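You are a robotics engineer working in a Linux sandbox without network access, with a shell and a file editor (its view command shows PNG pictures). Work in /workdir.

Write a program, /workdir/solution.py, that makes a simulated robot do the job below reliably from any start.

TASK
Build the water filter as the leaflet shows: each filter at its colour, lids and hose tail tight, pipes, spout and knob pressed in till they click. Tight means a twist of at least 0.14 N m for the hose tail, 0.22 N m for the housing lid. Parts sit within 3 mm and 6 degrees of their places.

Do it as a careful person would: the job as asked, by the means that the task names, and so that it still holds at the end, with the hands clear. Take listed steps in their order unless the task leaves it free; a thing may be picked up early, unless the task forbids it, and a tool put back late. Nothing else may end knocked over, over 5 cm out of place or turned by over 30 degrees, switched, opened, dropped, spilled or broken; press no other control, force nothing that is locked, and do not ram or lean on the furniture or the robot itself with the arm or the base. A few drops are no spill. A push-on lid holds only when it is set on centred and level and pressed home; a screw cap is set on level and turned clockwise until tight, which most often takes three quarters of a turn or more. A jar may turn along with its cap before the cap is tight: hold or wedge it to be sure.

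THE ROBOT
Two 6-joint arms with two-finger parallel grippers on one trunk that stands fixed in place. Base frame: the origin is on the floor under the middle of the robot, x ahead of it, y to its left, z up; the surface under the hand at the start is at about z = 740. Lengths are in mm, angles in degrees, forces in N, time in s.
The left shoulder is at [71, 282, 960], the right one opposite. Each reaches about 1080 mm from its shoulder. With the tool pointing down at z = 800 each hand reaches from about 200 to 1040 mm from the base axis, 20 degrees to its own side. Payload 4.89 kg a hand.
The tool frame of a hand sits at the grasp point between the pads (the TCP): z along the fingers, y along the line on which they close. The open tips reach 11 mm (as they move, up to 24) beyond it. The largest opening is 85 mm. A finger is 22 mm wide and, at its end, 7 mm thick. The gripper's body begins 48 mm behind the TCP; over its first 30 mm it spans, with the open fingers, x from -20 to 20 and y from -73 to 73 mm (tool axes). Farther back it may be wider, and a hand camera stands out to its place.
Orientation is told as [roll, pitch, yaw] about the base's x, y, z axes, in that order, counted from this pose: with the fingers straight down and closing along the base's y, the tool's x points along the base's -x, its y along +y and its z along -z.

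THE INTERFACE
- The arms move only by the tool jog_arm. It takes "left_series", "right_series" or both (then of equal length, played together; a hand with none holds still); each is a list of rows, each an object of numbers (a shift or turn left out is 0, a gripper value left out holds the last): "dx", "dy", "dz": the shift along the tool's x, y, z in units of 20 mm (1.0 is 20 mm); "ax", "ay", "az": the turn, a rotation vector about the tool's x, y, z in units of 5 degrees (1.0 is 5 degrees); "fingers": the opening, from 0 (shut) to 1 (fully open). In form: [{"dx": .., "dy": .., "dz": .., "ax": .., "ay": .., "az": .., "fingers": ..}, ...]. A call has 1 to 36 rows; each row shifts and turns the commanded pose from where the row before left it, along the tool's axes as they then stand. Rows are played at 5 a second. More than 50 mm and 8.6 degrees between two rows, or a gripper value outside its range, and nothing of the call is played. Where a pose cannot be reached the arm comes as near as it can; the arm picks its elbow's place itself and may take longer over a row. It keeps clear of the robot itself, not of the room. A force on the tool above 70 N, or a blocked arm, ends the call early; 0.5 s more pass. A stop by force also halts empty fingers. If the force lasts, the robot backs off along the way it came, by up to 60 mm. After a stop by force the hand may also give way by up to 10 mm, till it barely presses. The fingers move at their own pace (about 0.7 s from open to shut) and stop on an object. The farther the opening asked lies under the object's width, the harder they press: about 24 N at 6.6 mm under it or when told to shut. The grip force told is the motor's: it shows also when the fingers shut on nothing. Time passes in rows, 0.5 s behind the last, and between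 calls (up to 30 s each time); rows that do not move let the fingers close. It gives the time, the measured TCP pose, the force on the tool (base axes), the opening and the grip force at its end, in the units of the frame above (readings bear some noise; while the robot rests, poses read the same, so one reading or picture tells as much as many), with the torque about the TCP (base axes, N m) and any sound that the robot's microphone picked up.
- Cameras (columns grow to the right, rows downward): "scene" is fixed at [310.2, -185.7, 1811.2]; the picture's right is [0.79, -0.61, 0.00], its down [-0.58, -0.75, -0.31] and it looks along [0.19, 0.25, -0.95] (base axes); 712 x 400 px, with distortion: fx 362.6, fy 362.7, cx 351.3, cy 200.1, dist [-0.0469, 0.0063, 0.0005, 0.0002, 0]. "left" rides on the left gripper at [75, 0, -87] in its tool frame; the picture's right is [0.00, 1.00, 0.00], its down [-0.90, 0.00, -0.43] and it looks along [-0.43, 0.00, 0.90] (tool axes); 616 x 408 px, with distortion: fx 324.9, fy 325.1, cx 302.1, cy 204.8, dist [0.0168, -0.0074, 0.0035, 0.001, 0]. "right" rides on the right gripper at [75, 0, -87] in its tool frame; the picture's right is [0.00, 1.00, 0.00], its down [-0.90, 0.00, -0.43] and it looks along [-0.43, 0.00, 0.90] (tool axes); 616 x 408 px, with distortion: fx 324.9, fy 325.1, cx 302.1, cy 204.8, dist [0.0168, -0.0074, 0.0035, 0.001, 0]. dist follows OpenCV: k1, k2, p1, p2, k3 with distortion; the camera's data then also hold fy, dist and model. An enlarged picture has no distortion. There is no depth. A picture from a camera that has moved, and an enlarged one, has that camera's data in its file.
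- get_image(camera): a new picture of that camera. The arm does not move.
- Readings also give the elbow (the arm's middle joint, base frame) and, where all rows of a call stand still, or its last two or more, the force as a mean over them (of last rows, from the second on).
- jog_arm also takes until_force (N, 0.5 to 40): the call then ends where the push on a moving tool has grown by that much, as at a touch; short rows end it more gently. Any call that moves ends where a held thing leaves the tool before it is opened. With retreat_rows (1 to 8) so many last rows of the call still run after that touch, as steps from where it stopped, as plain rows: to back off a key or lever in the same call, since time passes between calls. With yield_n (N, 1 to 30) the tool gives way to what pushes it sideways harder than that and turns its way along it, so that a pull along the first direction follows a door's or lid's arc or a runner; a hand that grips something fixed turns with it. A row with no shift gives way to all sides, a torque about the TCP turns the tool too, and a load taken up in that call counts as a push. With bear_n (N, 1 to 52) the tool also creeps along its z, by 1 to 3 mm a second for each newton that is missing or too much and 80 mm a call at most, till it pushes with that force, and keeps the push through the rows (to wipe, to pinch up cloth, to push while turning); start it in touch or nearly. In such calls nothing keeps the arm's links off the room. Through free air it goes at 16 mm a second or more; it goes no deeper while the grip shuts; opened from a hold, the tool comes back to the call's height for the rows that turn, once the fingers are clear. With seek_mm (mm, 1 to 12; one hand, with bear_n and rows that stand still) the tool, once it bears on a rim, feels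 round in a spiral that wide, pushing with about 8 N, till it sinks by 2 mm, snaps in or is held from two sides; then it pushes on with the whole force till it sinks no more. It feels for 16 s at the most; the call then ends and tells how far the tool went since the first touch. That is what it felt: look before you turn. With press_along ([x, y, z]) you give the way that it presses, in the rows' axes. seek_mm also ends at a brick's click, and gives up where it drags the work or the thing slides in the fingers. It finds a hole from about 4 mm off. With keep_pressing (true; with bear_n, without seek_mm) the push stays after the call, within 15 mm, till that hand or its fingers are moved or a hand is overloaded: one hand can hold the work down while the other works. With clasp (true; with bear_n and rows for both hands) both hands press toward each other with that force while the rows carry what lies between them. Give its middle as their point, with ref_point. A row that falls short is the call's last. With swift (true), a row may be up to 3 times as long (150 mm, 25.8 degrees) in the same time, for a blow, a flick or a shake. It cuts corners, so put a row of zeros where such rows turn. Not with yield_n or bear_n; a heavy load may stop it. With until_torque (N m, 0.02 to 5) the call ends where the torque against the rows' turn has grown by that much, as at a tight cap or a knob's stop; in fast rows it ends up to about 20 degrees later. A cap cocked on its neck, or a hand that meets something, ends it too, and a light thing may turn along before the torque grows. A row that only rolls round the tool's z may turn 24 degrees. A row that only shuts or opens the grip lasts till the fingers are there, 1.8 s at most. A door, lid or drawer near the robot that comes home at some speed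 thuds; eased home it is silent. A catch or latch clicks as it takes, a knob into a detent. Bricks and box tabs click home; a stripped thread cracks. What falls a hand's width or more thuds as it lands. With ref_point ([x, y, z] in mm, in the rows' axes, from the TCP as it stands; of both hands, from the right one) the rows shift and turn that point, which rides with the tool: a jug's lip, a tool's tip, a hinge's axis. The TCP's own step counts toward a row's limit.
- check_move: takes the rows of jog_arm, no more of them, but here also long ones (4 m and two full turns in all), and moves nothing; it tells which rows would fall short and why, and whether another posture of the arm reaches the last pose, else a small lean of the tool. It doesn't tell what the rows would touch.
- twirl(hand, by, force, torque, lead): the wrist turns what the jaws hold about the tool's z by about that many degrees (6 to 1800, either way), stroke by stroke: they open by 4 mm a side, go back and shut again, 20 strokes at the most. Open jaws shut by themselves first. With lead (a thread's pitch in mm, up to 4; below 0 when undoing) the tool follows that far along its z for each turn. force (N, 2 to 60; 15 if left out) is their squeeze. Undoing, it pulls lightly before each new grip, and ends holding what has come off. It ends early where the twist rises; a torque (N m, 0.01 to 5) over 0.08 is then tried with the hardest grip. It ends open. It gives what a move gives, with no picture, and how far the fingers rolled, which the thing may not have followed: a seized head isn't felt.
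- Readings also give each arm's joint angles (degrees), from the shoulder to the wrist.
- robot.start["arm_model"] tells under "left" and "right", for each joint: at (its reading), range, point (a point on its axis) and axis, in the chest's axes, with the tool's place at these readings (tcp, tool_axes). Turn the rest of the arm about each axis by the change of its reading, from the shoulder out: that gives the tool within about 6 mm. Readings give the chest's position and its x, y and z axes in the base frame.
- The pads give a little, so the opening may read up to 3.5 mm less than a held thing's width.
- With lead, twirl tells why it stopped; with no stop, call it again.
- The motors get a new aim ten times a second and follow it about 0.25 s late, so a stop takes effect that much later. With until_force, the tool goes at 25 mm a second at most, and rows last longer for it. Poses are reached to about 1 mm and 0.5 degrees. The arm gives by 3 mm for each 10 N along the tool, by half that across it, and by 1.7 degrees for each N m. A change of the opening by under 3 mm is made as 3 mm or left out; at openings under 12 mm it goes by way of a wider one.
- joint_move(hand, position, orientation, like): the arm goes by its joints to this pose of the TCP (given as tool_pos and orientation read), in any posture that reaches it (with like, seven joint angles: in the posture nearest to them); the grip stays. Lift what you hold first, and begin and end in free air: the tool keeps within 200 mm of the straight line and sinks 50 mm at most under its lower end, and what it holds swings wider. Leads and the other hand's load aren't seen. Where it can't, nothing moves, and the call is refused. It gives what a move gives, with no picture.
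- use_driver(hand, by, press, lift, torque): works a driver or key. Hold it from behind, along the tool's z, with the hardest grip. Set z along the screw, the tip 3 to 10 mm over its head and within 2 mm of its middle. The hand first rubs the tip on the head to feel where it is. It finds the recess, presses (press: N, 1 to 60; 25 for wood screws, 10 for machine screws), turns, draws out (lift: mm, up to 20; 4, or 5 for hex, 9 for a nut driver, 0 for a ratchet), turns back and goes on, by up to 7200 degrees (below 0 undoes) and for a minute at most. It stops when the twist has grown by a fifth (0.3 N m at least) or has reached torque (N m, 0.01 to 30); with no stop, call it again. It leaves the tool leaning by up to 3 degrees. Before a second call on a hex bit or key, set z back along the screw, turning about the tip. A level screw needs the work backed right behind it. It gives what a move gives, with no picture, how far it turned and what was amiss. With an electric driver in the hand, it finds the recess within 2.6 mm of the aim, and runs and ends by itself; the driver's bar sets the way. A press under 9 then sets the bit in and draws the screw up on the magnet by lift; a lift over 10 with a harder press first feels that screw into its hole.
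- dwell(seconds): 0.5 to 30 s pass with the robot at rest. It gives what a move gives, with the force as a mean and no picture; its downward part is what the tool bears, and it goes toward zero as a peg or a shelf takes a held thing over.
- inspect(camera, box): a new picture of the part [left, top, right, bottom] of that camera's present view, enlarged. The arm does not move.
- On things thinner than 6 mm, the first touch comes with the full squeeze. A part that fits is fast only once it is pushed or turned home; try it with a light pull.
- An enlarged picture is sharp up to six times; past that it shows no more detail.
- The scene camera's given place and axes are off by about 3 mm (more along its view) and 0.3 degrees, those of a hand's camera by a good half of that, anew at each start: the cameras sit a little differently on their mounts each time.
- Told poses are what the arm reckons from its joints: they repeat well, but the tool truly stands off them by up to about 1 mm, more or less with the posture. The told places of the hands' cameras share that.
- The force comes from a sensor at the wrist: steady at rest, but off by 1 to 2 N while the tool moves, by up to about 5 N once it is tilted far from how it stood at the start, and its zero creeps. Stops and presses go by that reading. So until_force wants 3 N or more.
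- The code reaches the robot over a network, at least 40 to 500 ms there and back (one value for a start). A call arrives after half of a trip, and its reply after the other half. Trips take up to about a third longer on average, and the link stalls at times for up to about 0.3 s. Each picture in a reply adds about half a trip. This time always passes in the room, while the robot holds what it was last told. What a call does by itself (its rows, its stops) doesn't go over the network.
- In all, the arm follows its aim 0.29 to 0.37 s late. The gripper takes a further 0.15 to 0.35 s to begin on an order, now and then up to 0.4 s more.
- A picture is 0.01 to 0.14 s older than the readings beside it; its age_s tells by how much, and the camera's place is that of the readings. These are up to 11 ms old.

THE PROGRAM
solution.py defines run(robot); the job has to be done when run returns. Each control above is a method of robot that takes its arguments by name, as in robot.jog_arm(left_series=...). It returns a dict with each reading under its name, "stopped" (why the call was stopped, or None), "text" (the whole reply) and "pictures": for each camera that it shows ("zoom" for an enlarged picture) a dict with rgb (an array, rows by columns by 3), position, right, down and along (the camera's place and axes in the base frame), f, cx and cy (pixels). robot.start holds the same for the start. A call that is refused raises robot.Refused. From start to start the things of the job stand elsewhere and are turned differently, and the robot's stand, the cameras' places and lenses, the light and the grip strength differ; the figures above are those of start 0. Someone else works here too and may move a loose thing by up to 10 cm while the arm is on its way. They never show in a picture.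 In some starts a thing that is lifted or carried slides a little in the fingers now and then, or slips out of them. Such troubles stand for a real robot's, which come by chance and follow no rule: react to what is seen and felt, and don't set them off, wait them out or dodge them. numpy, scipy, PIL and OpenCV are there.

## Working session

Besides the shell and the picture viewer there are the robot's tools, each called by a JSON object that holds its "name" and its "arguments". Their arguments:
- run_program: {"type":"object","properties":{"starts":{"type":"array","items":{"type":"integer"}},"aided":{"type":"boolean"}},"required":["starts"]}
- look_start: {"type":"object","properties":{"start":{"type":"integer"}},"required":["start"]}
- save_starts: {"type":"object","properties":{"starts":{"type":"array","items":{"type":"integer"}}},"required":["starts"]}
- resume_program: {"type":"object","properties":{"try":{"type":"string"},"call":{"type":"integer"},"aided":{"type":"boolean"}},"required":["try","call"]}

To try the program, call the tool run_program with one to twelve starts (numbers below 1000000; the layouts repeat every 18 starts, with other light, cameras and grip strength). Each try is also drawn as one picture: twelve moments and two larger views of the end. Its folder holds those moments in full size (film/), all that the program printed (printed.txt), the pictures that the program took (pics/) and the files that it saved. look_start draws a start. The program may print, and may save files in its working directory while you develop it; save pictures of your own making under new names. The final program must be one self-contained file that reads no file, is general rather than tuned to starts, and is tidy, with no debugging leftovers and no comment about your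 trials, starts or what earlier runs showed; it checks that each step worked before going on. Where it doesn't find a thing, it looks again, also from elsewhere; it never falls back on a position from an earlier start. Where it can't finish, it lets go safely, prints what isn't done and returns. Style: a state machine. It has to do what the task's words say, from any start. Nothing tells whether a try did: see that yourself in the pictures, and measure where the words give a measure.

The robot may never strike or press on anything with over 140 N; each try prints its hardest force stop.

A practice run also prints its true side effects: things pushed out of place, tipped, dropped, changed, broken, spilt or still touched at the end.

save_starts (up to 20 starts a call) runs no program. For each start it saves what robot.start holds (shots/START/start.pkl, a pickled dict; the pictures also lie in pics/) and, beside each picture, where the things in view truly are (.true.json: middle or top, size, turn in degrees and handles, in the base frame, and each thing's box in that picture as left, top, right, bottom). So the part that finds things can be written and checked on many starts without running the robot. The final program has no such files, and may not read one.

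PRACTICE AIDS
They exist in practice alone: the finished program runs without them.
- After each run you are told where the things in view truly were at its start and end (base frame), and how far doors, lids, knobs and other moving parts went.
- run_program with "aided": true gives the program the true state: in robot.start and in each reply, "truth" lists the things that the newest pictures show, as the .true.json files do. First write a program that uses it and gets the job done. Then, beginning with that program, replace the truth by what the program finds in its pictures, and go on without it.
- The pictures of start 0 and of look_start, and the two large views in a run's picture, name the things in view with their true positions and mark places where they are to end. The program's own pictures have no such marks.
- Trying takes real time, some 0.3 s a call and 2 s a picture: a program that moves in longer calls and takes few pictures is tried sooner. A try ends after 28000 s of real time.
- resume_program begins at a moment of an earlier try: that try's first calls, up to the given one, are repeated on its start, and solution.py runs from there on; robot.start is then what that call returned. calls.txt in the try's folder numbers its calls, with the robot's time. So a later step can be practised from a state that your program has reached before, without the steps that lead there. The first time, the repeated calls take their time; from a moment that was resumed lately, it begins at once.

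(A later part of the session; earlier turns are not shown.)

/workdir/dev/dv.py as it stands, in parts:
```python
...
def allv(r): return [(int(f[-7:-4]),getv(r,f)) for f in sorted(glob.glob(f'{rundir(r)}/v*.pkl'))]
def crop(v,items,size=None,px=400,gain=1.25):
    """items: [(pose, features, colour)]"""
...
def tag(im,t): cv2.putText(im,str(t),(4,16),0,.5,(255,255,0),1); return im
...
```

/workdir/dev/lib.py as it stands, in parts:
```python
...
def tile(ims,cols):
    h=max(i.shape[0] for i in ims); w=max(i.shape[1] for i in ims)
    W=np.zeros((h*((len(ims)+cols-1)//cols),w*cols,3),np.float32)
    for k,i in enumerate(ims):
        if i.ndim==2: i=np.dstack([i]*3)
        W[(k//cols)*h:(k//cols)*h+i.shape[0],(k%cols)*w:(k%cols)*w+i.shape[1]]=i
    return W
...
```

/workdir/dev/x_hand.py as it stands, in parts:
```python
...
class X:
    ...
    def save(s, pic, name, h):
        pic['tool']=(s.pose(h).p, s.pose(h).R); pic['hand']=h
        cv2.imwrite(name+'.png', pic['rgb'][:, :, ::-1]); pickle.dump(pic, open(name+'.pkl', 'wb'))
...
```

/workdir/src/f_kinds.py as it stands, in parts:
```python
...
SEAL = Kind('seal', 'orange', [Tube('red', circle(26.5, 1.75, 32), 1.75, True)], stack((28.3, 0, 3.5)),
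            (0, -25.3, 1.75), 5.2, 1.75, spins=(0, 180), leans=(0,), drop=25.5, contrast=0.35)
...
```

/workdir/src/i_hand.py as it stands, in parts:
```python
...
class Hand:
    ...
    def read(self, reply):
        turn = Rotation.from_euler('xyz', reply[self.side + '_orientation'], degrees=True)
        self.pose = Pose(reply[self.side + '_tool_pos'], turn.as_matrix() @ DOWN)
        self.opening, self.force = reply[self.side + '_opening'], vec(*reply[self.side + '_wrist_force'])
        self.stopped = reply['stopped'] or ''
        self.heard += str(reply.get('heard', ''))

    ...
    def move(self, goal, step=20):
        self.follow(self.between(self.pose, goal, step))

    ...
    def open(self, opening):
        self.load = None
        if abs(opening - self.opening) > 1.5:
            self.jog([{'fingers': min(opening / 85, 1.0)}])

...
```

```bash
cd /workdir; cat src/h_room.py src/i_hand.py src/j_plan.py
```

```text
# ---------------------------------------------------------------- keeping clear

FAR = 3000
FURNITURE = np.array([((-255, FAR), (-FAR, FAR), (-FAR, TABLE)), (*BOARD_AREA, (TABLE, BOARD)),
                      ((-FAR, FAR), (-FAR, -622), (-FAR, FAR)), ((-FAR, FAR), (640, FAR), (TABLE, 90)),
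                      *(np.c_[body.min(0), body.max(0)] for body in (BASE_BODY, RACK_BODY))], float)
LEAFLET = np.array([((138, FAR), (-400, y), (TABLE, 316)) for y in (200, 340)], float)    # surely, and perhaps
FITTINGS = [(vec(*site, BOARD), vec(*site, RAIL_TOP - 1), 38) for site in RAIL_SITES]
FITTINGS += [(vec(*site, 0), vec(*site, 12), 6) for site in (STUD, SHAFT)]


def beads(a, b, radius, count):
    return np.c_[np.linspace(a, b, count), np.full(count, float(radius))]


@functools.lru_cache(None)
def gripper_spheres(opening):
    """Spheres (x, y, z, radius) in the tool's frame that bound the gripper and its camera."""
    half, tip = opening / 2, tip_reach(opening)
    finger = np.vstack([*(beads((x, half + 4, tip - 4), (x, half + 4, tip - 39), 4, 6) for x in (-7, 0, 7)),
                        *(beads((-11, y, tip), (11, y, tip), 0, 5) for y in (half, half + 7)),
                        [(0, half + 7, tip - 16, 6), (0, half + 10, tip - 27, 9), (0, half + 15, tip - 38, 11)],
                        *(beads((x, half + 22.5, tip - 51), (x, 58, -80), 9, 4) for x in (-6, 6)),
                        *(beads((x, half + 8, tip - 46), (x, 13, -77), 8, 4) for x in (-12, 12))])
    return np.vstack([finger, finger * (1, -1, 1, 1), beads((0, -18, -68), (0, 18, -68), 20, 3),
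                      beads((-38, 0, -92), (52, 0, -95), 20, 5), beads((0, 0, -108), (0, 0, -215), 46, 5),
                      *(beads((x, -12, -99), (x, 12, -99), 19, 2) for x in (72, 86))])


def arm_spheres(joints, tool):
    elbow, fore, knee, wrist = joints
    return np.vstack([beads(elbow, fore, 54, 9), beads(fore + 22 * unit(fore - knee), knee, 54, 5),
                      beads(knee + 22 * unit(knee - wrist), wrist, 54, 4), [(*(wrist - 22 * tool.z), 54)]])


def box_distance(points, boxes):
    over = np.abs(points[:, None] - np.mean(boxes, 2)) - np.diff(boxes)[..., 0] / 2
    return np.linalg.norm(np.maximum(over, 0), axis=2) + np.minimum(over.max(2), 0)


class Part:
    """A part and where it is."""

    def __init__(self, kind, pose):
        self.kind, self.pose = kind, pose

    @property
    def middle(self):
        return self.pose(self.kind.middle)

    @property
    def bodies(self):
        return [self.pose(body) for body in self.kind.bodies]

    @property
    def rods(self):
        return [(self.pose(a), self.pose(b), radius) for a, b, radius in self.kind.rods]


class Room:
    """Everything that a hand has to keep clear of."""

    def __init__(self, base, rods):
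        self.base, self.to_base = base, base.inv()
        rods = FITTINGS + [(self.to_base(a), self.to_base(b), radius) for a, b, radius in rods]
        a, b, self.radius = (np.array(column) for column in zip(*rods))
        self.centre, self.half = (a + b) / 2, np.linalg.norm(b - a, axis=1) / 2
        self.axis = (b - a) / self.half[:, None] / 2

    def gaps(self, spheres):
        """The least distance of the spheres from anything, from the parts, and from where the leaflet may stand."""
        points, size = self.to_base(spheres[:, :3]), spheres[:, 3:]
        along = points @ self.axis.T - (self.centre * self.axis).sum(1)
        square = (points ** 2).sum(1)[:, None] - 2 * points @ self.centre.T + (self.centre ** 2).sum(1)
        out, past = np.sqrt(np.maximum(square - along ** 2, 0)) - self.radius, np.abs(along) - self.half
        rods = np.hypot(np.maximum(out, 0), np.maximum(past, 0)) + np.minimum(np.maximum(out, past), 0) - size
        surely, perhaps = (box_distance(points - np.outer(points[:, 2], EX) / 4, LEAFLET) - size).min(0)
        return (min(rods.min(), surely, (box_distance(points, FURNITURE) - size).min()),
                rods[:, len(FITTINGS):].min(initial=FAR), perhaps)


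# ---------------------------------------------------------------- the hands

TURN_LIMIT = 168        # of the wrist
CEILING = 95            # height over the base above which nothing loose stands
STILL = [{}] * 3


class Hand:
    """One arm with its gripper and its camera."""

    def __init__(self, robot, side):
        self.robot, self.side = robot, side
        self.arm = Kinematics(robot.start['arm_model'][side], vec(*robot.start['chest position']))
        self.home = tool_pose((330, 450 if side == 'left' else -400, 1100))
        self.mount, self.white = MOUNT, np.zeros(3)
        self.load, self.width = None, 0.0       # the part held, with its pose in the tool's frame
        self.heard = ''
        self.read(robot.start)
        self.tare = self.force

    def read(self, reply):
        turn = Rotation.from_euler('xyz', reply[self.side + '_orientation'], degrees=True)
        self.pose = Pose(reply[self.side + '_tool_pos'], turn.as_matrix() @ DOWN)
        self.opening, self.force = reply[self.side + '_opening'], vec(*reply[self.side + '_wrist_force'])
        self.stopped = reply['stopped'] or ''
        self.heard += str(reply.get('heard', ''))

    @property
    def held(self):
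        return Part(self.load.kind, self.pose * self.load.pose)

    @property
    def push(self):
        """The force on the tool since its last guarded move began."""
        return self.force - self.tare

    def jog(self, rows, **options):
        self.read(self.robot.jog_arm(**{self.side + '_series': rows}, **options))
        if self.load and ('left the tool' in self.stopped or self.opening < max(self.width - 7, self.width / 2)):
            name, self.load = self.load.kind.name, None
            raise Trouble(f'the {name} slipped out of the fingers')

    def follow(self, poses, **options):
        rows = []
        for a, b in zip([self.pose] + poses, poses):
            change = a.inv() * b
            rows.append(dict(zip(('dx', 'dy', 'dz', 'ax', 'ay', 'az'), np.r_[change.p / 20, rotvec(change.R) / 5].tolist())))
        for first in range(0, len(rows), 36):
            self.jog(rows[first:first + 36], **options)
            if self.stopped:
                break

    def between(self, a, b, step):
        """Poses on the straight way from a to b, turning the way that the wrist can."""
        (lean, yaw), (last_lean, last_yaw) = lean_and_yaw(a.R), lean_and_yaw(b.R)
        turn, ends = wrap(last_yaw - yaw), [self.arm.solve(pose) for pose in (a, b)]
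        if all(ends):
            turn += 360 * round((ends[1][0] - ends[0][0] - turn) / 360)
        angle = math.hypot(turn, np.linalg.norm(last_lean - lean))
        count = max(1, math.ceil(max(np.linalg.norm(b.p - a.p) / step, angle / min(step, 7.5))))
        return [Pose(a.p + (b.p - a.p) * t, rot(lean + (last_lean - lean) * t) @ rot(EZ, yaw + turn * t) @ DOWN)
                for t in np.arange(1, count + 1) / count]

    def move(self, goal, step=20):
        self.follow(self.between(self.pose, goal, step))

    def feel(self, goal, force, step=2.5):
        """Moves straight on until the push has grown by `force`. Tells whether it did."""
        self.tare = self.force
        self.follow(self.between(self.pose, goal, step), until_force=force)
        return bool(self.stopped)

    def relax(self):
        """Gives way until the arm is no longer sprung against what it touches."""
        if np.linalg.norm(self.push) > 3:
            self.move(self.pose.moved(0.15 * (self.push + self.pose.z * (self.push @ self.pose.z))), 5)

    def open(self, opening):
        self.load = None
        if abs(opening - self.opening) > 1.5:
            self.jog([{'fingers': min(opening / 85, 1.0)}])

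    def shut(self):
        self.jog([{'fingers': 0.0}])

    def picture(self):
        return self.robot.get_image(camera=self.side)['pictures'][self.side]

    def view(self, picture=None, tool=None):
        return View(picture or self.picture(), tool or self.pose, self.mount, self.opening, self.white)

    def spheres(self, tool, opening, load=None):
        """Spheres round the arm, the gripper and its load at a pose; None where that is out of reach."""
        solution = self.arm.solve(tool)
        if not solution or abs(solution[0]) > TURN_LIMIT:
            return None
        near = gripper_spheres(round(opening))
        if load:
            near = np.r_[near, np.c_[load.pose(load.kind.skin), np.full(len(load.kind.skin), 5.0)]]
        return np.r_[np.c_[tool(near[:, :3]), near[:, 3]], arm_spheres(solution[1], tool)]

    def rods(self):
        """The forearm and the gripper where they wait while the other hand works."""
        joints = [*self.arm.solve(self.home)[1], self.home.p]
        return [(a, b, 80) for a, b in zip(joints, joints[1:])]

    def route(self, room, start, goal, opening, load=None):
        """The corners of a clear way: straight up, across, and straight down. None if there is none."""
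        across = [start] + self.between(start, goal, 15)
        tips = np.r_[gripper_spheres(round(opening))[:, :3], load.pose(load.kind.skin) if load else np.zeros((0, 3))]
        level = room.base.p[2] - min((tips @ pose.R[2]).min() for pose in across)
        for height in level + np.arange(20 if load else CEILING, 290, 25):
            way = []
            for pose in across:
                tries = np.arange(max(height, pose.p[2]), min(start.p[2], goal.p[2]) - 60, -10)
                pose = next((pose.at_height(z) for z in tries if self.arm.solve(pose.at_height(z))), pose)
                spheres = self.spheres(pose, opening, load)
                if spheres is None:
                    return None
                anything, parts, _ = room.gaps(spheres)
                if anything < 0 or parts < 8:
                    break
                way.append(pose)
            else:
                return way
        return None

    def travel(self, room, goal):
        way = self.route(room, self.pose, goal, self.opening, self.load)
        if not way:
            raise Trouble(f'the {self.side} hand finds no clear way')
        step = 32 if self.load else 46
        poses = self.between(self.pose, way[0], step) + [way[0]] if way[0].p[2] > self.pose.p[2] + 1 else [self.pose]
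        for pose, following in zip(way[1:], way[2:] + [None]):
            if not following or len(self.between(poses[-1], following, step)) > 1:
                poses += self.between(poses[-1], pose, step)
        if way[-1].p[2] > goal.p[2] + 5:
            poses += [way[-1]] * 2
        self.follow(poses + self.between(way[-1], goal, step))
        if np.linalg.norm(self.pose.p - goal.p) > 6 or np.linalg.norm(rotvec(self.pose.R.T @ goal.R)) > 3:
            raise Trouble(f'the {self.side} hand did not arrive: {self.stopped or "it fell short"}')


# ---------------------------------------------------------------- planning

STANDOFF = 70           # how far behind a hold the hand stops to look
HOVER = 9               # how far above its first touch a part is held to aim it
LEANS = (0, *(sign * lean for lean in (10, 20, 30, 45, 55, 70, 90, 110, 135) for sign in (1, -1)))


class Step:
    """A place in the filter that wants a part."""

    def __init__(self, kind, x, y, z):
        self.kind, self.seat = kind, Pose((x, y, z))
        self.done = False


def leaflet_steps(filters):
    steps = [Step(CUP, *CUP_WELL, POCKET), Step(KNOB, *SHAFT, 1), Step(TAIL, *STUD, 0)]
    for kinds, x, z in (([HOUSING] * 3, 0, POCKET), (filters, 0, 4), ([SEAL] * 3, 0, 76), ([LID] * 3, 0, 79.3),
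                        ([PIPE] * 3, PIPE_HOLE, POCKET)):
        steps += [Step(kind, x, y, z) for kind, y in zip(kinds, STATIONS)]
    return steps + [Step(SPOUT, *SPOUT_HOLE, POCKET)]


class Move:
    """One way to take a part and to put it down, in its seat or aside."""

    def __init__(self, hand, part, spin, lean):
        self.hand, self.part, self.spin, self.lean = hand, part, spin, lean
        self.grasp, self.width = part.kind.grasp(spin, lean)
        self.cost, self.opening = 0.0, self.width
        self.goal, self.drop, self.step, self.undoing = None, 0.0, None, False

    def to(self, goal, cost, drop, step=None):
        move = copy.copy(self)
        move.goal, move.cost, move.drop, move.step = goal, self.cost + cost, drop, step
        return move

    def undone(self):
        """The move that puts the part back where it came from."""
        move = self.to(self.part.pose, 0, 0)
        move.undoing = True
        return move

    @property
    def hover(self):
        """Where the part is held just before it is lowered."""
        kind = self.part.kind
        return self.goal.raised(max(kind.entry, self.drop) + HOVER if self.step else kind.lift)

    @property
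    def lookout(self):
        """Where the part is held to aim it."""
        vantage = self.part.kind.vantage
        return self.goal.moved(self.goal.R @ vantage) if self.step and vantage is not None else self.hover


class Bench:
    """What is known about the work, and the moves that can be made in it."""

    def __init__(self, hands):
        self.hands, self.base = hands, None
        self.loose, self.steps = [], []
        self.failed = []        # (hand, tool pose) of holds that did not work

    def seat(self, step):
        return self.base * step.seat

    def parts(self, without=()):
        seated = [Part(step.kind, self.seat(step)) for step in self.steps if step.done]
        return seated + [part for part in self.loose if part not in without]

    def room(self, hand, without=()):
        rods = [rod for part in self.parts(without) for rod in part.rods]
        return Room(self.base, rods + [rod for other in self.hands if other is not hand for rod in other.rods()])

    def access(self, room, hand, tool, opening, high=None):
        """What it costs to work at a pose of the tool; None where that can't be done."""
        if tool.z[2] > -0.45 or abs(tool.R[2, 1]) > 0.4:
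            return None
        spheres = []
        for pose in (tool.backed(STANDOFF), tool, tool.backed(20), tool.raised(high or 30)):
            spheres.append(hand.spheres(pose, opening))
            if spheres[-1] is None:
                return None
        anything, parts, leaflet = room.gaps(np.vstack(spheres))
        if anything < 0.4 or parts < 1:
            return None
        tilt, turn = 180 - tool.tilt, hand.arm.solve(tool)[0]
        return (tilt / 8 + (turn / 110) ** 2 + max(0, 16 - parts) ** 2 / 25 + max(0, -leaflet) / 5
                + (np.linalg.norm(hand.pose.p - hand.home.p) < 10))

    def picks(self, part, leans, without=()):
        found = []
        for hand in self.hands:
            room = self.room(hand, (part, *without))
            for spin, lean in itertools.product(part.kind.spins, leans):
                move = Move(hand, part, spin, lean)
                tool = part.pose * move.grasp
                for play, extra in ((min(14, 1.7 * move.width), 0), (7, 4)):
                    cost = self.access(room, hand, tool.raised(part.kind is SEAL), move.width + play)
                    if cost is not None:
                        tried = sum(who is hand and np.linalg.norm(tool.p - pose.p) < 30
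                                    and np.linalg.norm(rotvec(tool.R.T @ pose.R)) < 20 for who, pose in self.failed)
                        move.cost, move.opening = cost + extra + 5 * tried, move.width + play
                        found.append(move)
                        break
        return sorted(found, key=lambda move: move.cost)

    def place(self, room, move, goal, seating):
        """The cost of putting a part down, and how far above its goal it has to be let go."""
        kind, hand = move.part.kind, move.hand
        for drop in np.arange(kind.drop if seating else 0, (kind.drop if seating else 0) + 3, 1.25):
            tool = goal.raised(drop) * move.grasp
            cost = self.access(room, hand, tool, move.opening, seating and max(kind.entry - drop, 0) + HOVER)
            if cost is None:
                continue
            if seating and kind.torque:
                fingers = gripper_spheres(round(move.width + 9))
                sweep = [np.c_[tool.turned(yaw)(fingers[:, :3]), fingers[:, 3]] for yaw in range(0, 360, 15)]
                if hand.arm.solve(tool)[0] < 125 - TURN_LIMIT or room.gaps(np.vstack(sweep))[0] < 0.4:
                    return None
            return cost + drop - (kind.drop if seating else 0), drop
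        return None

    def first_clear(self, moves, without=()):
        """The cheapest of the moves for which the way from the pick to the goal is clear."""
        for move in sorted(moves, key=lambda move: move.cost)[:25]:
            room, load = self.room(move.hand, (move.part, *without)), Part(move.part.kind, move.grasp.inv())
            start = move.part.pose.raised(move.part.kind.lift) * move.grasp
            if move.hand.route(room, start, move.lookout * move.grasp, move.width, load):
                return move
        return None

    def direct(self, part, step, without=()):
        """The best move that takes a standing part straight to its seat."""
        if part.pose.tilt > 25:
            return None
        rooms = {hand: self.room(hand, (part, *without)) for hand in self.hands}
        places, moves = {}, []
        for pick in self.picks(part, part.kind.leans, without):
            for turn in range(0, 360, part.kind.symmetry):
                goal, key = self.seat(step) * upright((0, 0, 0), turn), (pick.hand, pick.lean, pick.opening, (pick.spin + turn) % 360)
                if key not in places:
                    places[key] = self.place(rooms[pick.hand], pick, goal, True)
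                if places[key]:
                    moves.append(pick.to(goal, *places[key], step))
        return self.first_clear(moves, without)

    def free_spots(self, part, avoid=()):
        """Places on the board with room for a part, the roomiest first and no two close together."""
        room, rated = self.room(self.hands[0], (part,)), []
        (x0, x1), (y0, y1) = BOARD_AREA
        for x, y in itertools.product(np.arange(x0 + 40, x1 - 40, 15), np.arange(y0 + 50, y1 - 40, 15)):
            point = self.base(vec(x, y, BOARD))
            anything, parts, _ = room.gaps(np.array([(*point + EZ * z, 0) for z in (4, 40, 80)]))
            edge = min(np.linalg.norm(beyond(vec(x, y, 0), np.c_[body.min(0), body.max(0)][:2])) for body in (BASE_BODY, RACK_BODY))
            gap = min(parts, 2 * edge - 20, *(np.hypot(x - a, y - b) - 25 for a, b in RAIL_SITES)) - part.kind.radius
            if anything > 0 and gap > 12 and all(np.linalg.norm((point - other)[:2]) > 140 for other in avoid):
                rated.append((min(gap, 60) - np.hypot(x + 140, y) / 15, point))
        spots = []
        for _, point in sorted(rated, key=lambda entry: -entry[0]):
            if all(np.linalg.norm(point - other) > 50 for other in spots):
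                spots.append(point)
        return spots[:6]

    def aside(self, part, picks, tilt, useful=lambda part: True, avoid=()):
        """The best move that puts a part on a free spot, standing (tilt 0) or lying, so that it is of use there."""
        kind = part.kind
        rest = next((rest for rest in kind.rests() if abs(rest.tilt - tilt) < 10), None)
        rooms = {hand: self.room(hand, (part,)) for hand in self.hands}
        for point in self.free_spots(part, avoid) if rest else ():
            moves = []
            for pick, yaw in itertools.product(picks, range(0, 360, 30)):
                for roll in (0, 180) if tilt else (0,):
                    goal = Pose(point, self.base.R) * upright((0, 0, 0), yaw) * rest * upright((0, 0, 0), roll - pick.spin)
                    place = self.place(rooms[pick.hand], pick, goal, False)
                    if place:
                        moves.append(pick.to(goal, *place))
            for _ in range(3 if tilt else 1):
                move = self.first_clear(moves)
                if not move:
                    break
                index = self.loose.index(part)
                self.loose[index] = Part(kind, move.goal)
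                good = useful(self.loose[index])
                self.loose[index] = part
                if good:
                    return move
                moves = [other for other in moves if other.goal.z @ move.goal.z < 0.7]
        return None

    def relay(self, part, tilt, useful=lambda part: True, avoid=()):
        picks = [pick for pick in self.picks(part, LEANS) if abs(abs(pick.lean) - tilt) < 60]
        picks.sort(key=lambda pick: pick.cost + abs(abs(pick.lean) - tilt) / 8)
        return self.aside(part, picks[:10], tilt, useful, avoid)

    def detour(self, part, step):
        """A move that puts a part where it can be taken to its seat, or at least where it can be stood up."""
        crowd = [other for other in self.loose if other is not part and np.linalg.norm(other.middle - self.seat(step).p) < 130]
        return (self.relay(part, 0, lambda moved: self.direct(moved, step, crowd))
                or self.relay(part, 90, lambda moved: self.relay(moved, 0)))

    def make_room(self, part, step, works):
        """A move that takes away the neighbour but for which the part could be moved."""
        sites = part.middle, self.seat(step).p
        others = [other for other in self.loose if other is not part and other.kind not in TUBES]
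        others.sort(key=lambda other: min(np.linalg.norm(other.middle - site) for site in sites))
        for count, other in itertools.product((0, 4), others[:4]):
            rest = copy.copy(self)
            rest.loose = [kept for kept in self.loose if kept is not other and kept not in others[:count]]
            if works(rest):
                move = self.relay(other, 0, avoid=sites) or self.relay(other, 90, avoid=sites)
                if move:
                    return move
        return None

    def next_move(self, step):
        """The next move towards filling a step: straight there, by way of a free spot, or making room."""
        parts = sorted((part for part in self.loose if part.kind is step.kind), key=lambda part: part.pose.tilt)
        moves = list(filter(None, (self.direct(part, step) for part in parts)))
        if moves:
            return min(moves, key=lambda move: move.cost)
        for part in parts:
            move = (self.make_room(part, step, lambda bench: bench.direct(part, step))
                    or self.detour(part, step)
                    or self.make_room(part, step, lambda bench: bench.detour(part, step)))
            if move:
                return move
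        return None
```

```bash
cd /workdir; cat dev/dbg.py dev/dv.py dev/sum.py; tail -c 600 solution.py | cut -c1-200; grep -n "^STOP\|^ONLY" solution.py; ls runs | tail -30
```

```text
# ================= development wrapper
import pickle, os, base64, io, traceback
LOG = open('log.txt', 'w')
def log(*a): print(*a, file=LOG, flush=True)
r1 = lambda v: np.round(np.array(v, float), 1).tolist()
KINDS = {k.name: k for k in (*FILTERS, LID, KNOB, TAIL, SEAL, CUP, HOUSING, PIPE, SPOUT)}
TN = {'housing': 'filter housing', 'lid': 'housing lid', 'knob': 'flow knob', 'seal': 'housing seal'}
class Proxy:
    def __init__(s, robot, n=0): s.r, s.start, s.Refused, s.n, s.truth, s.job = robot, robot.start, robot.Refused, n, [], None
    def __getattr__(s, name):
        def call(**kw):
            try: rep = getattr(s.r, name)(**kw)
            except s.Refused as e: log('  REFUSED', name, e); raise
            s.n += 1
            if rep.get('truth'): s.truth = rep['truth']
            if name in ('get_image', 'inspect'):
                h = [h for h in s.job.hands if h.side == kw['camera']][0]
                pic = list(rep['pictures'].values())[0]
                pickle.dump(dict(pic=pic, tool=(h.pose.p, h.pose.R), mount=(h.mount.p, h.mount.R), white=h.white, opening=h.opening, truth=rep.get('truth'),
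                                 job=dumps(s.job), state=s.job.now), open(f'v{s.n:03d}.pkl', 'wb'))
                log(f'  {s.n} {name} {h.side}')
            elif 'left_tool_pos' in rep:
                h = kw.get('hand') or ('left' if 'left_series' in kw else 'right')
                o = {k: v for k, v in kw.items() if 'series' not in k and k != 'hand'}
                ex = {k: v for k, v in rep.items() if not k.startswith(('left', 'right', 'chest')) and k not in ('text', 'time', 'pictures', 'truth', 'stopped')}
                log(f"  {s.n} t{rep['time']} {h[0]} {name if name != 'jog_arm' else len(kw[h + '_series'])} {o or ''}", rep[h + '_tool_pos'], rep[h + '_orientation'], 'F', rep[h + '_wrist_force'], 'M', rep[h + '_moment'],
                    'op', rep[h + '_opening'], rep[h + '_finger_force'] or '', (rep['stopped'] or '').replace('the force on the tool changed by as much as was asked', 'TOUCH').split('; the commanded')[0].replace('stopped in ', '').replace(f' ({h} hand)', ''), ex or '')
            return rep
        return call
class Pk(pickle.Pickler):
    def persistent_id(s, o):
        if isinstance(o, Kind): return ('kind', o.name)
        if isinstance(o, Proxy): return ('robot', 0)
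        if isinstance(o, type) and o.__name__ in ('Pose', 'Hand', 'Job', 'Bench', 'Part', 'Step', 'Move', 'Kinematics'): return ('class', o.__name__)
def dumps(o):
    f = io.BytesIO(); Pk(f, 2).dump(o); return f.getvalue()
def loads(b, robot=None):
    class Up(pickle.Unpickler):
        def persistent_load(s, k): return KINDS[k[1]] if k[0] == 'kind' else robot if k[0] == 'robot' else globals()[k[1]]
    return Up(io.BytesIO(b)).load()
def versus(job, part):
    tt = [t for t in job.robot.truth if t['name'] == TN.get(part.kind.name, part.kind.name)]
    if not tt: return ''
    t = min(tt, key=lambda t: np.linalg.norm(part.middle - t['centre']))
    return f"err {r1(part.middle - t['centre'])} tilt {part.pose.tilt:.1f}/{t.get('tilt')}"
def spy(name, after):
    f = getattr(Job, name, None)
    if f:
        def g(self, *a, **k):
            before = (self.hand.load, self.bench.base); r = f(self, *a, **k); log('   ', name, *after(self, r, *before)); return r
        g.__name__ = name; setattr(Job, name, g)
def rel(a, b): d = b.inv() * a; return f'{r1(d.p)} {r1(rotvec(d.R))}'
spy('gauge', lambda j, r, load, base: (np.round(r, 2), 'vs nominal', rel(j.hand.load.pose, j.move.grasp.inv()), versus(j, j.hand.held)))
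spy('find_seat', lambda j, r, load, base: (np.round(r, 2), rel(j.bench.base, base), r1(j.bench.base.p), round(j.bench.base.yaw, 2)))
_sight = sight
def sight(view, base, part, *a):
    pose, score = _sight(view, base, part, *a); log(f'    sight {score:.2f}', rel(pose, part.pose), versus(JOB, Part(part.kind, pose))); return pose, score
_advance = Job.advance
def advance(self, state):
    self.now = state.__name__; m = self.move
    extra = ''
    if self.now == 'approach': extra = f'{m.part.kind.name} {m.hand.side} spin {m.spin} lean {m.lean} cost {m.cost:.1f} drop {m.drop} {"seat" if m.step else "aside"} from {r1(m.part.middle)} to {r1(m.goal.p)}'
    if self.hand.load and m: extra = f'gap {self.gap():.1f} off {r1((self.hand.held.pose.p - m.goal.p)[:2])}'
    log(f'[{self.robot.n}] {self.now.upper()} {extra}')
    pickle.dump((self.robot.n, self.now, dumps(self)), open(f's{self.robot.n:03d}_{self.now}.pkl', 'wb'))
    nxt = _advance(self, state)
    if self.now == 'survey':
        log('    base', r1(self.bench.base.p), round(self.bench.base.yaw, 2), [(p.kind.name[:4], *np.round(self.bench.base.inv()(p.middle)[:2]).astype(int).tolist(), round(p.pose.tilt)) for p in self.bench.loose])
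    if self.now == "check" and getattr(self, "found", None) and m.part.kind not in TUBES:
        log(f'    check {self.found[1]:.2f}', r1(self.found[0].p - m.goal.p), round(self.found[0].tilt, 1), versus(self, Part(m.part.kind, self.found[0])), '| goal', versus(self, Part(m.part.kind, m.goal)))
    if STOP and STOP(self, nxt): return None
    return nxt
Job.advance = advance
Job.step = property(lambda j: next((s for k, s in enumerate(j.bench.steps) if not s.done and (ONLY is None or k in ONLY)), None))
_print = print
def print(*a, **k):
    if 'file' not in k: log('!!', *a)
    _print(*a, **k)
ONLY = RESUME = STOP = None
def run(robot):
    global JOB
    if RESUME:
        n, now, b = pickle.loads(base64.b64decode(RESUME)); proxy = Proxy(robot, n); JOB = proxy.job = loads(b, proxy)
        state = getattr(JOB, now)
        while state: state = JOB.advance(state)
    else:
        proxy = Proxy(robot); JOB = proxy.job = Job(proxy); JOB.run()
    print('undone', [k for k, s in enumerate(JOB.bench.steps) if not s.done])
exec(open('/workdir/dev/lib.py').read())
import io,time
KINDS = {k.name: k for k in (*FILTERS, LID, KNOB, TAIL, SEAL, CUP, HOUSING, PIPE, SPOUT)}
TN = {'housing': 'filter housing', 'lid': 'housing lid', 'knob': 'flow knob', 'seal': 'housing seal'}
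def loads(b, robot=None):
    class Up(pickle.Unpickler):
        def persistent_load(s, k): return KINDS[k[1]] if k[0] == 'kind' else robot if k[0] == 'robot' else globals()[k[1]]
    return Up(io.BytesIO(b)).load()
def rundir(r): return glob.glob(f'/workdir/runs/{r}*')[0]
def getv(r,n):
    d=load(f'{rundir(r)}/v{n:03d}') if isinstance(n,int) else load(n)
    v=View(d['pic'],Pose(*d['tool']),Pose(*d['mount']),d['opening'],d['white']); v.job=loads(d['job']); v.truth=d['truth']; v.state=d['state']; return v
def allv(r): return [(int(f[-7:-4]),getv(r,f)) for f in sorted(glob.glob(f'{rundir(r)}/v*.pkl'))]
def crop(v,items,size=None,px=400,gain=1.25):
    """items: [(pose, features, colour)]"""
    pts=np.vstack([v.project(p(f.edges(p.inv()(v.camera.p))[0])) for p,fs,c in items[:1] for f in fs])
    c=(pts.min(0)+pts.max(0))/2; half=size/2 if size else np.ptp(pts,axis=0).max()*0.62+6; k=px/2/half
    M=np.array([[k,0,px/2-k*c[0]],[0,k,px/2-k*c[1]]]); im=cv2.warpAffine(v.rgb,M,(px,px),flags=cv2.INTER_CUBIC)*gain
    for p,fs,col in items:
        if col is None: continue
        for f in fs:
            q=f.edges(p.inv()(v.camera.p))[0]
            if len(q):
                for u in v.project(p(q))@M[:,:2].T+M[:,2]:
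                    x,y=int(round(u[0])),int(round(u[1]))
                    if 0<=x<px-1 and 0<=y<px-1: im[y:y+2,x:x+2]=col
    return np.ascontiguousarray(im[::-1,::-1])
def tag(im,t): cv2.putText(im,str(t),(4,16),0,.5,(255,255,0),1); return im
CY,MG=(0,255,255),(255,0,255)
import sys,glob,re
# one line per move
for d in sorted(glob.glob(f'/workdir/runs/{sys.argv[1]}*')):
    print('==',d[-12:]); line=''
    for l in open(d+'/log.txt'):
        l=l.rstrip()
        if 'APPROACH' in l:
            print(line) if line else 0
            m=re.match(r'(\[\d+\]) APPROACH (.*) (left|right) spin (\S+) lean (\S+) cost (\S+) drop \S+ (\S+)',l); line=f"{m[1]} {m[2][:4]} {m[3][0]}{m[5]}{'~' if m[7]=='aside' else ''}"
        elif l.startswith('!!'): line+=' '+l[:60]
        elif l.startswith('    sight'): line+=' S'+l.split()[1]
        elif l.startswith('    gauge'):
            m=re.match(r'\s+gauge (\S+) vs nominal \[(.*?)\] \[(.*?)\]',l); a=m[2].split(', '); b=m[3].split(', '); line+=f' G{m[1]}({a[0]},{a[2]},{b[1]})'
        elif l.startswith('    find_seat'): line+=' B'+l.split()[1]
        elif re.match(r'\[\d+\] (PRESS|SCREW|RELEASE) gap',l): line+=' '+l.split()[1][0]+l.split()[3]
        elif 'seek_mm' in l: line+=' SEEK'
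        elif l.startswith('    check'):
            m=re.match(r'\s+check (\S+) \[(.*?)\] (\S+)',l); line+=f" C{m[1]}({m[2].replace(' ','')},t{m[3]})"
        if "'heard'" in l: line+=' <'+re.search(r"'heard': ([^}]*)",l)[1][:30]+'>'
    print(line)
BLAVgFAAAAdHJpZXNyMQQAAEsAWAcAAABkb3VidGVkcjIEAABOWAgAAABmaW5pc2hlZHIzBAAAiVgDAAAAbm93cjQEAABYBQAAAGNoZWNrcjUEAABYBQAAAGZvdW5kcjYEAABoAGhKhnI3BAAAUSmBcjgEAAB9cjkEAAAoaE5oFWgWSwCFcjoEAABoHIdyOwQAAFJyPA
1709:ONLY = RESUME = STOP = None
1719:STOP=lambda job,nxt: job.now=='check' and (nxt==job.plan) and job.bench.steps[11].done
008_start0
009_start0
010_start0
010_start18
010_start36
011_start19
012_start116
012_start135
012_start155
012_start175
012_start196
012_start20
012_start39
012_start58
012_start77
012_start96
013_start201
013_start216
013_start218
014_start216
015_start201
015_start218
015_start223
016_start218
017_start235
017_start237
017_start243
017_start245
017_start248
017_start250
```

{"name": "resume_program", "arguments": {"try": "017_start243", "call": 201, "aided": true}}

```text
start 243: the program ran to its end; ended at 601 s after 97 calls; force stops 0; side effects: none; picture: runs/018_start243/film.png
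truly, at the start (base frame, mm): drip cup middle [560.0, -93.0, 763.0], turned 159.0 degrees; filter housing middle [809.0, 509.0, 766.0], turned 7.0 degrees; sediment filter middle [723.0, 232.0, 798.0], turned 165.0 degrees; housing seal middle [581.0, 185.0, 761.0], turned -90.0 degrees; filter housing middle [693.0, 382.0, 802.0], turned 76.0 degrees; carbon filter middle [575.0, 276.0, 798.0], turned -137.0 degrees; housing seal middle [566.0, -168.0, 761.0], turned -90.0 degrees; filter housing middle [552.0, 379.0, 802.0], turned 8.0 degrees; mineral filter middle [817.0, 284.0, 798.0], turned -94.0 degrees; housing seal middle [566.0, -252.0, 761.0], turned -90.0 degrees; hose tail middle [613.0, 92.0, 763.0], turned -69.0 degrees; flow knob middle [596.0, 10.0, 760.0], turned -90.0 degrees; housing lid middle [661.0, -230.0, 768.0], turned -90.0 degrees; link pipe middle [761.0, -221.0, 835.0], turned -90.0 degrees; housing lid middle [657.0, -401.0, 765.0], turned 170.0 degrees; link pipe middle [761.0, -267.0, 835.0], turned -90.0 degrees
truly, at the end (base frame, mm): drip cup middle [707.0, -130.0, 773.0], turned 130.0 degrees; filter housing middle [731.0, -64.0, 812.0], turned -180.0 degrees; sediment filter middle [730.0, 106.0, 826.0], turned 155.0 degrees; housing seal middle [731.0, 105.0, 852.0], turned -105.0 degrees; filter housing middle [731.0, 21.0, 812.0], turned 0.0 degrees; carbon filter middle [732.0, 21.0, 826.0], turned -152.0 degrees; housing seal middle [731.0, 21.0, 852.0], turned -117.0 degrees; filter housing middle [731.0, 105.0, 812.0], turned 0.0 degrees; mineral filter middle [731.0, -66.0, 826.0], turned -132.0 degrees; housing seal middle [731.0, -64.0, 852.0], turned -123.0 degrees; hose tail middle [773.0, 162.0, 792.0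], turned -118.0 degrees; flow knob middle [699.0, 162.0, 785.0], turned -89.0 degrees; housing lid middle [661.0, -230.0, 768.0], turned -90.0 degrees; link pipe middle [761.0, -221.0, 835.0], turned -90.0 degrees; housing lid middle [657.0, -401.0, 765.0], turned 170.0 degrees; link pipe middle [761.0, -267.0, 835.0], turned -90.0 degrees
undone [12, 13, 14, 15, 16, 17, 18]
```

```bash
cd /workdir; cut -c1-220 runs/018_start243/log.txt | grep -v "^  [0-9]* t.* [lr] [0-9]*  \[" | head -90
```

```text
[201] CHECK 
  202 get_image left
    check 1.00 [0.1, -0.8, 6.7] 16.4 err [-0.3, -0.0, -1.3] tilt 16.4/18 | goal err [-0.2, 1.3, -8.0] tilt 0.0/18
[202] TAMP 
  205 t450.0 l 18 {'until_force': 4} [728.4, 100.4, 884.1] [-0.2, 0.1, -21.1] F [0.2, -0.1, 1.4] M [0.06, 0.04, 0.02] op 53.9 0.5 row 15: TOUCH {'stopped in row 15 (left hand)': "the force on the tool changed by as much 
  206 t452.1 l 7 {'bear_n': 5} [729.4, 103.9, 883.4] [0.0, 0.0, -21.1] F [-0.8, -0.5, 3.8] M [0.18, -0.07, 0.01] op 54.5 0.7  
  207 t453.6 l 5 {'until_force': 8} [730.1, 104.1, 882.5] [0.2, -0.1, -21.0] F [0.4, -0.6, 4.1] M [0.16, 0.08, 0.0] op 54.8 0.4 row 4: TOUCH {'stopped in row 4 (left hand)': "the force on the tool changed by as much as w
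[209] CHECK 
  210 get_image left
    check 0.71 [-0.3, 0.6, 5.8] 17.8 err [-2.0, -0.3, 5.7] tilt 17.8/0 | goal err [-1.2, -0.7, 0.0] tilt 0.0/0
[210] TAMP 
  213 t463.8 l 18 {'until_force': 4} [725.7, 103.2, 883.6] [0.1, 0.0, -68.9] F [0.6, -0.4, 1.1] M [0.07, 0.06, -0.01] op 54.8 0.3 row 15: TOUCH {'stopped in row 15 (left hand)': "the force on the tool changed by as much 
  214 t465.9 l 7 {'bear_n': 5} [728.6, 104.5, 882.3] [0.3, 0.0, -68.9] F [0.5, 0.1, 4.1] M [0.05, -0.06, -0.01] op 55.1 1.1  
  215 t467.3 l 4 {'until_force': 8} [729.1, 104.8, 882.0] [0.4, 0.1, -68.9] F [0.6, -0.4, 2.3] M [0.02, -0.01, -0.02] op 55.1 0.9 row 4: TOUCH {'stopped in row 4 (left hand)': "the force on the tool changed by as much as
[217] CHECK 
  218 get_image left
    check 0.69 [0.1, 0.2, 0.4] 1.5 err [-1.1, 0.5, 0.4] tilt 1.5/0 | goal err [-1.2, 0.3, 0.0] tilt 0.0/0
[218] PLAN 
[218] APPROACH seal left spin 0 lean 0 cost 8.6 drop 25.5 seat from [565.2, -167.8, 760.6] to [729.8, 20.3, 850.3]
  221 get_image left
    sight 1.43 [0.2, 0.3, 0.2] [0.0, -0.0, -0.0] err [-0.5, 0.6, -0.2] tilt 0.0/0
[221] GRASP 
  223 t480.4 l 11 {'until_force': 6} [566.2, -193.2, 788.9] [-0.2, 0.1, 0.2] F [-0.1, 0.0, 0.4] M [0.0, -0.03, 0.0] op 13.9   
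  224 t482.2 l 6 {'until_force': 4} [565.0, -192.5, 783.4] [-0.2, 0.1, 0.0] F [0.7, -0.6, 1.1] M [0.1, 0.05, 0.01] op 13.9 0.1 row 6: TOUCH {'stopped in row 6 (left hand)': "the force on the tool changed by as much as wa
  227 get_image left
    gauge 1.0 vs nominal [-0.6, 0.1, 0.6] [1.0, -0.6, -0.0] err [-1.2, -0.3, -0.2] tilt 0.9/1
[227] CARRY gap -61.3 off [-164.9, -187.6]
[228] AIM gap 36.2 off [0.7, -0.9]
  229 get_image left
    gauge 0.93 vs nominal [-0.8, -0.1, 1.0] [0.9, 0.6, -0.0] err [-0.8, 0.3, 0.6] tilt 1.2/1
    find_seat 0.98 [0.6, -0.0, 0.0] [0.0, 0.0, -0.0] [730.3, 20.2, 774.3] -0.0
[230] LOWER gap 33.8 off [-0.1, 0.2]
  231 t492.1 l 4 {'until_force': 5} [718.7, -1.8, 900.1] [-0.9, -0.4, -30.0] F [0.1, -0.4, 0.9] M [0.04, 0.01, 0.0] op 5.2 34.8  
[231] RELEASE gap 26.0 off [0.2, -0.2]
[233] CHECK 
  234 get_image left
    check 0.94 [1.0, -0.7, 5.0] 13.9 err [0.1, -0.8, -3.0] tilt 13.9/18 | goal err [-0.7, 0.2, -7.9] tilt 0.0/18
[234] TAMP 
  237 t501.6 l 18 {'until_force': 4} [728.2, 15.9, 887.6] [0.0, 0.2, -28.4] F [1.1, -0.5, 0.8] M [0.07, 0.13, 0.0] op 53.9 0.1 row 12: TOUCH {'stopped in row 12 (left hand)': "the force on the tool changed by as much as 
  238 t503.8 l 7 {'bear_n': 5} [729.8, 18.2, 883.0] [0.0, 0.2, -28.4] F [1.3, -0.3, 0.8] M [0.07, 0.16, 0.01] op 53.9 0.1  
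  239 t505.5 l 5 {'until_force': 8} [729.9, 18.3, 873.7] [0.1, 0.2, -28.4] F [0.6, -1.0, 1.8] M [0.17, 0.0, -0.01] op 53.9 0.7  
[241] CHECK 
  242 get_image left
    check 0.69 [-0.9, 1.2, 1.7] 4.6 err [-1.4, 0.4, 1.8] tilt 4.6/0 | goal err [-0.7, -0.8, 0.1] tilt 0.0/0
[242] PLAN 
[242] APPROACH seal left spin 0 lean 0 cost 8.6 drop 25.5 seat from [565.4, -251.7, 760.3] to [730.3, -64.8, 850.3]
  245 get_image left
    sight 1.43 [0.3, 0.1, 0.2] [0.0, -0.0, -0.0] err [-0.4, 0.4, -0.5] tilt 0.0/0
[245] GRASP 
  247 t517.8 l 11 {'until_force': 6} [565.8, -277.1, 787.5] [0.1, 0.0, -0.1] F [0.6, 0.1, 0.5] M [-0.01, 0.08, 0.01] op 14.5   
  248 t519.8 l 5 {'until_force': 4} [565.6, -277.4, 783.4] [0.1, 0.0, -0.1] F [1.0, -0.1, 1.1] M [0.07, 0.11, 0.01] op 14.5 0.4 row 5: TOUCH {'stopped in row 5 (left hand)': "the force on the tool changed by as much as w
  251 get_image left
    gauge 0.99 vs nominal [-0.3, 0.1, 0.3] [0.5, -0.7, -0.0] err [-0.8, 0.3, -0.4] tilt 0.9/1
[251] CARRY gap -61.5 off [-165.1, -186.9]
[252] AIM gap 34.8 off [-0.3, -0.1]
  253 get_image left
    gauge 0.98 vs nominal [-0.4, -0.1, 0.8] [0.5, -0.4, -0.0] err [-1.1, 0.0, 0.3] tilt 0.1/0
    find_seat 0.99 [-0.1, -0.5, 0.0] [0.0, 0.0, 0.0] [730.2, 19.8, 774.3] 0.03
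[254] LOWER gap 34.2 off [0.6, -0.3]
  255 t529.7 l 4 {'until_force': 5} [718.2, -86.9, 899.6] [-0.1, 0.4, -29.7] F [0.6, -0.3, 0.8] M [0.05, 0.09, 0.0] op 5.2 34.2  
[255] RELEASE gap 25.5 off [-0.2, 0.4]
[257] CHECK 
  258 get_image left
    check 1.00 [0.8, -0.3, 5.6] 14.2 err [-0.1, -0.9, -2.3] tilt 14.2/17 | goal err [-0.7, -0.2, -7.9] tilt 0.0/17
[258] TAMP 
  261 t538.9 l 17 {'until_force': 4} [727.7, -69.5, 889.5] [-0.2, 0.0, -38.1] F [0.4, -0.4, 0.6] M [0.05, 0.05, 0.0] op 53.9 0.1 row 11: TOUCH {'stopped in row 11 (left hand)': "the force on the tool changed by as much a
  262 t541.2 l 8 {'bear_n': 5} [729.2, -65.9, 878.4] [-0.2, 0.1, -38.1] F [0.4, -0.2, 0.7] M [0.03, 0.03, 0.01] op 53.9 0.1  
  263 t542.5 l 3 {'until_force': 8} [729.4, -65.9, 873.7] [-0.2, 0.0, -38.1] F [0.3, -0.3, 1.5] M [0.06, 0.03, 0.01] op 53.9 0.6  
[265] CHECK 
  266 get_image left
    check 0.70 [-0.6, 1.3, 6.6] 16.8 err [-1.5, 0.5, 6.6] tilt 16.8/0 | goal err [-0.7, -1.2, 0.1] tilt 0.0/0
[266] TAMP 
  269 t553.0 l 17 {'until_force': 4} [728.5, -61.4, 883.4] [-0.1, 0.1, 20.9] F [0.2, -0.3, 0.6] M [0.02, 0.0, -0.01] op 53.9 0.1 row 15: TOUCH {'stopped in row 15 (left hand)': "the force on the tool changed by as much a
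  270 t555.4 l 8 {'bear_n': 5} [728.9, -63.9, 874.5] [0.0, 0.0, 20.9] F [-0.1, -0.2, 0.6] M [0.03, -0.03, 0.02] op 53.9   
  271 t556.3 l 1 {'until_force': 8} [729.2, -64.2, 873.2] [-0.1, 0.0, 20.9] F [-0.2, -0.9, 3.0] M [0.02, -0.08, -0.02] op 53.9   
[273] CHECK 
  274 get_image left
    check 0.66 [-0.8, 0.4, 7.8] 18.1 err [-1.8, -1.3, 7.8] tilt 18.1/0 | goal err [-0.7, -1.2, 0.1] tilt 0.0/0
[274] TAMP 
  277 t566.5 l 17 {'until_force': 4} [728.7, -69.4, 883.7] [0.4, 0.1, -27.7] F [-0.2, -0.5, 0.8] M [0.08, -0.02, 0.0] op 54.5 0.2 row 13: TOUCH {'stopped in row 13 (left hand)': "the force on the tool changed by as much 
  278 t568.8 l 8 {'bear_n': 5} [729.9, -67.0, 882.6] [0.6, 0.0, -27.7] F [0.1, -0.2, 5.1] M [0.23, -0.01, 0.01] op 54.8 1.2  
  279 t570.3 l 5 {'until_force': 8} [730.7, -65.7, 882.1] [0.5, 0.0, -27.7] F [0.2, -0.4, 3.0] M [0.11, 0.04, 0.01] op 54.8 0.7 row 4: TOUCH {'stopped in row 4 (left hand)': "the force on the tool changed by as much as w
[281] CHECK 
  282 get_image left
    check 0.71 [-0.9, 0.8, 7.1] 18.1 err [-1.8, 1.1, 7.1] tilt 18.1/0 | goal err [-0.7, -0.2, 0.1] tilt 0.0/0
[282] TAMP 
  285 t580.6 l 18 {'until_force': 4} [728.0, -60.5, 884.1] [-0.2, -0.2, 26.3] F [0.9, -0.9, 1.5] M [0.09, 0.15, 0.0] op 53.9 0.3 row 15: TOUCH {'stopped in row 15 (left hand)': "the force on the tool changed by as much a
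  286 t582.8 l 7 {'bear_n': 5} [729.4, -63.2, 883.1] [-0.5, 0.2, 26.2] F [-0.2, 0.1, 3.6] M [-0.06, 0.03, -0.01] op 53.9 0.4  
  287 t584.4 l 5 {'until_force': 8} [730.3, -64.1, 882.1] [-0.8, 0.2, 26.2] F [0.4, 0.2, 2.5] M [-0.06, 0.0, 0.0] op 54.5 0.2 row 5: TOUCH {'stopped in row 5 (left hand)': "the force on the tool changed by as much as was
[289] CHECK 
```

```bash
cd /workdir; cat dev/p9.py; cat > dev/p9b.py <<'E'
exec(open('/workdir/dev/dv.py').read())
ims=[]
for n,v in allv(sys.argv[1]):
    if v.state=='check' and v.job.move.part.kind is SEAL:
        g=v.job.move.goal
        ims.append(tag(crop(v,[(g,SEAL.outline,None)],size=170,px=380),n))
save(tile(ims[:12],4))
E
python3 dev/p9b.py 018
```

```text
exec(open('/workdir/dev/dv.py').read())
ims=[]
for r in ['017_start243','017_start245','017_start250','017_start237']:
    k=0
    for n,v in allv(r):
        m=v.job.move
        if v.state=='check' and m.part.kind is SEAL and k<5:
            k+=1; t=min([t for t in v.truth if t['name']=='housing seal'],key=lambda t:np.linalg.norm(m.goal.p-t['centre']))
            ims.append(tag(crop(v,[(m.goal.raised(8),SEAL.outline,None)],px=300),f"{n} z{t['centre'][2]:.0f} t{t['tilt']}"))
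save(tile(ims,5))
```

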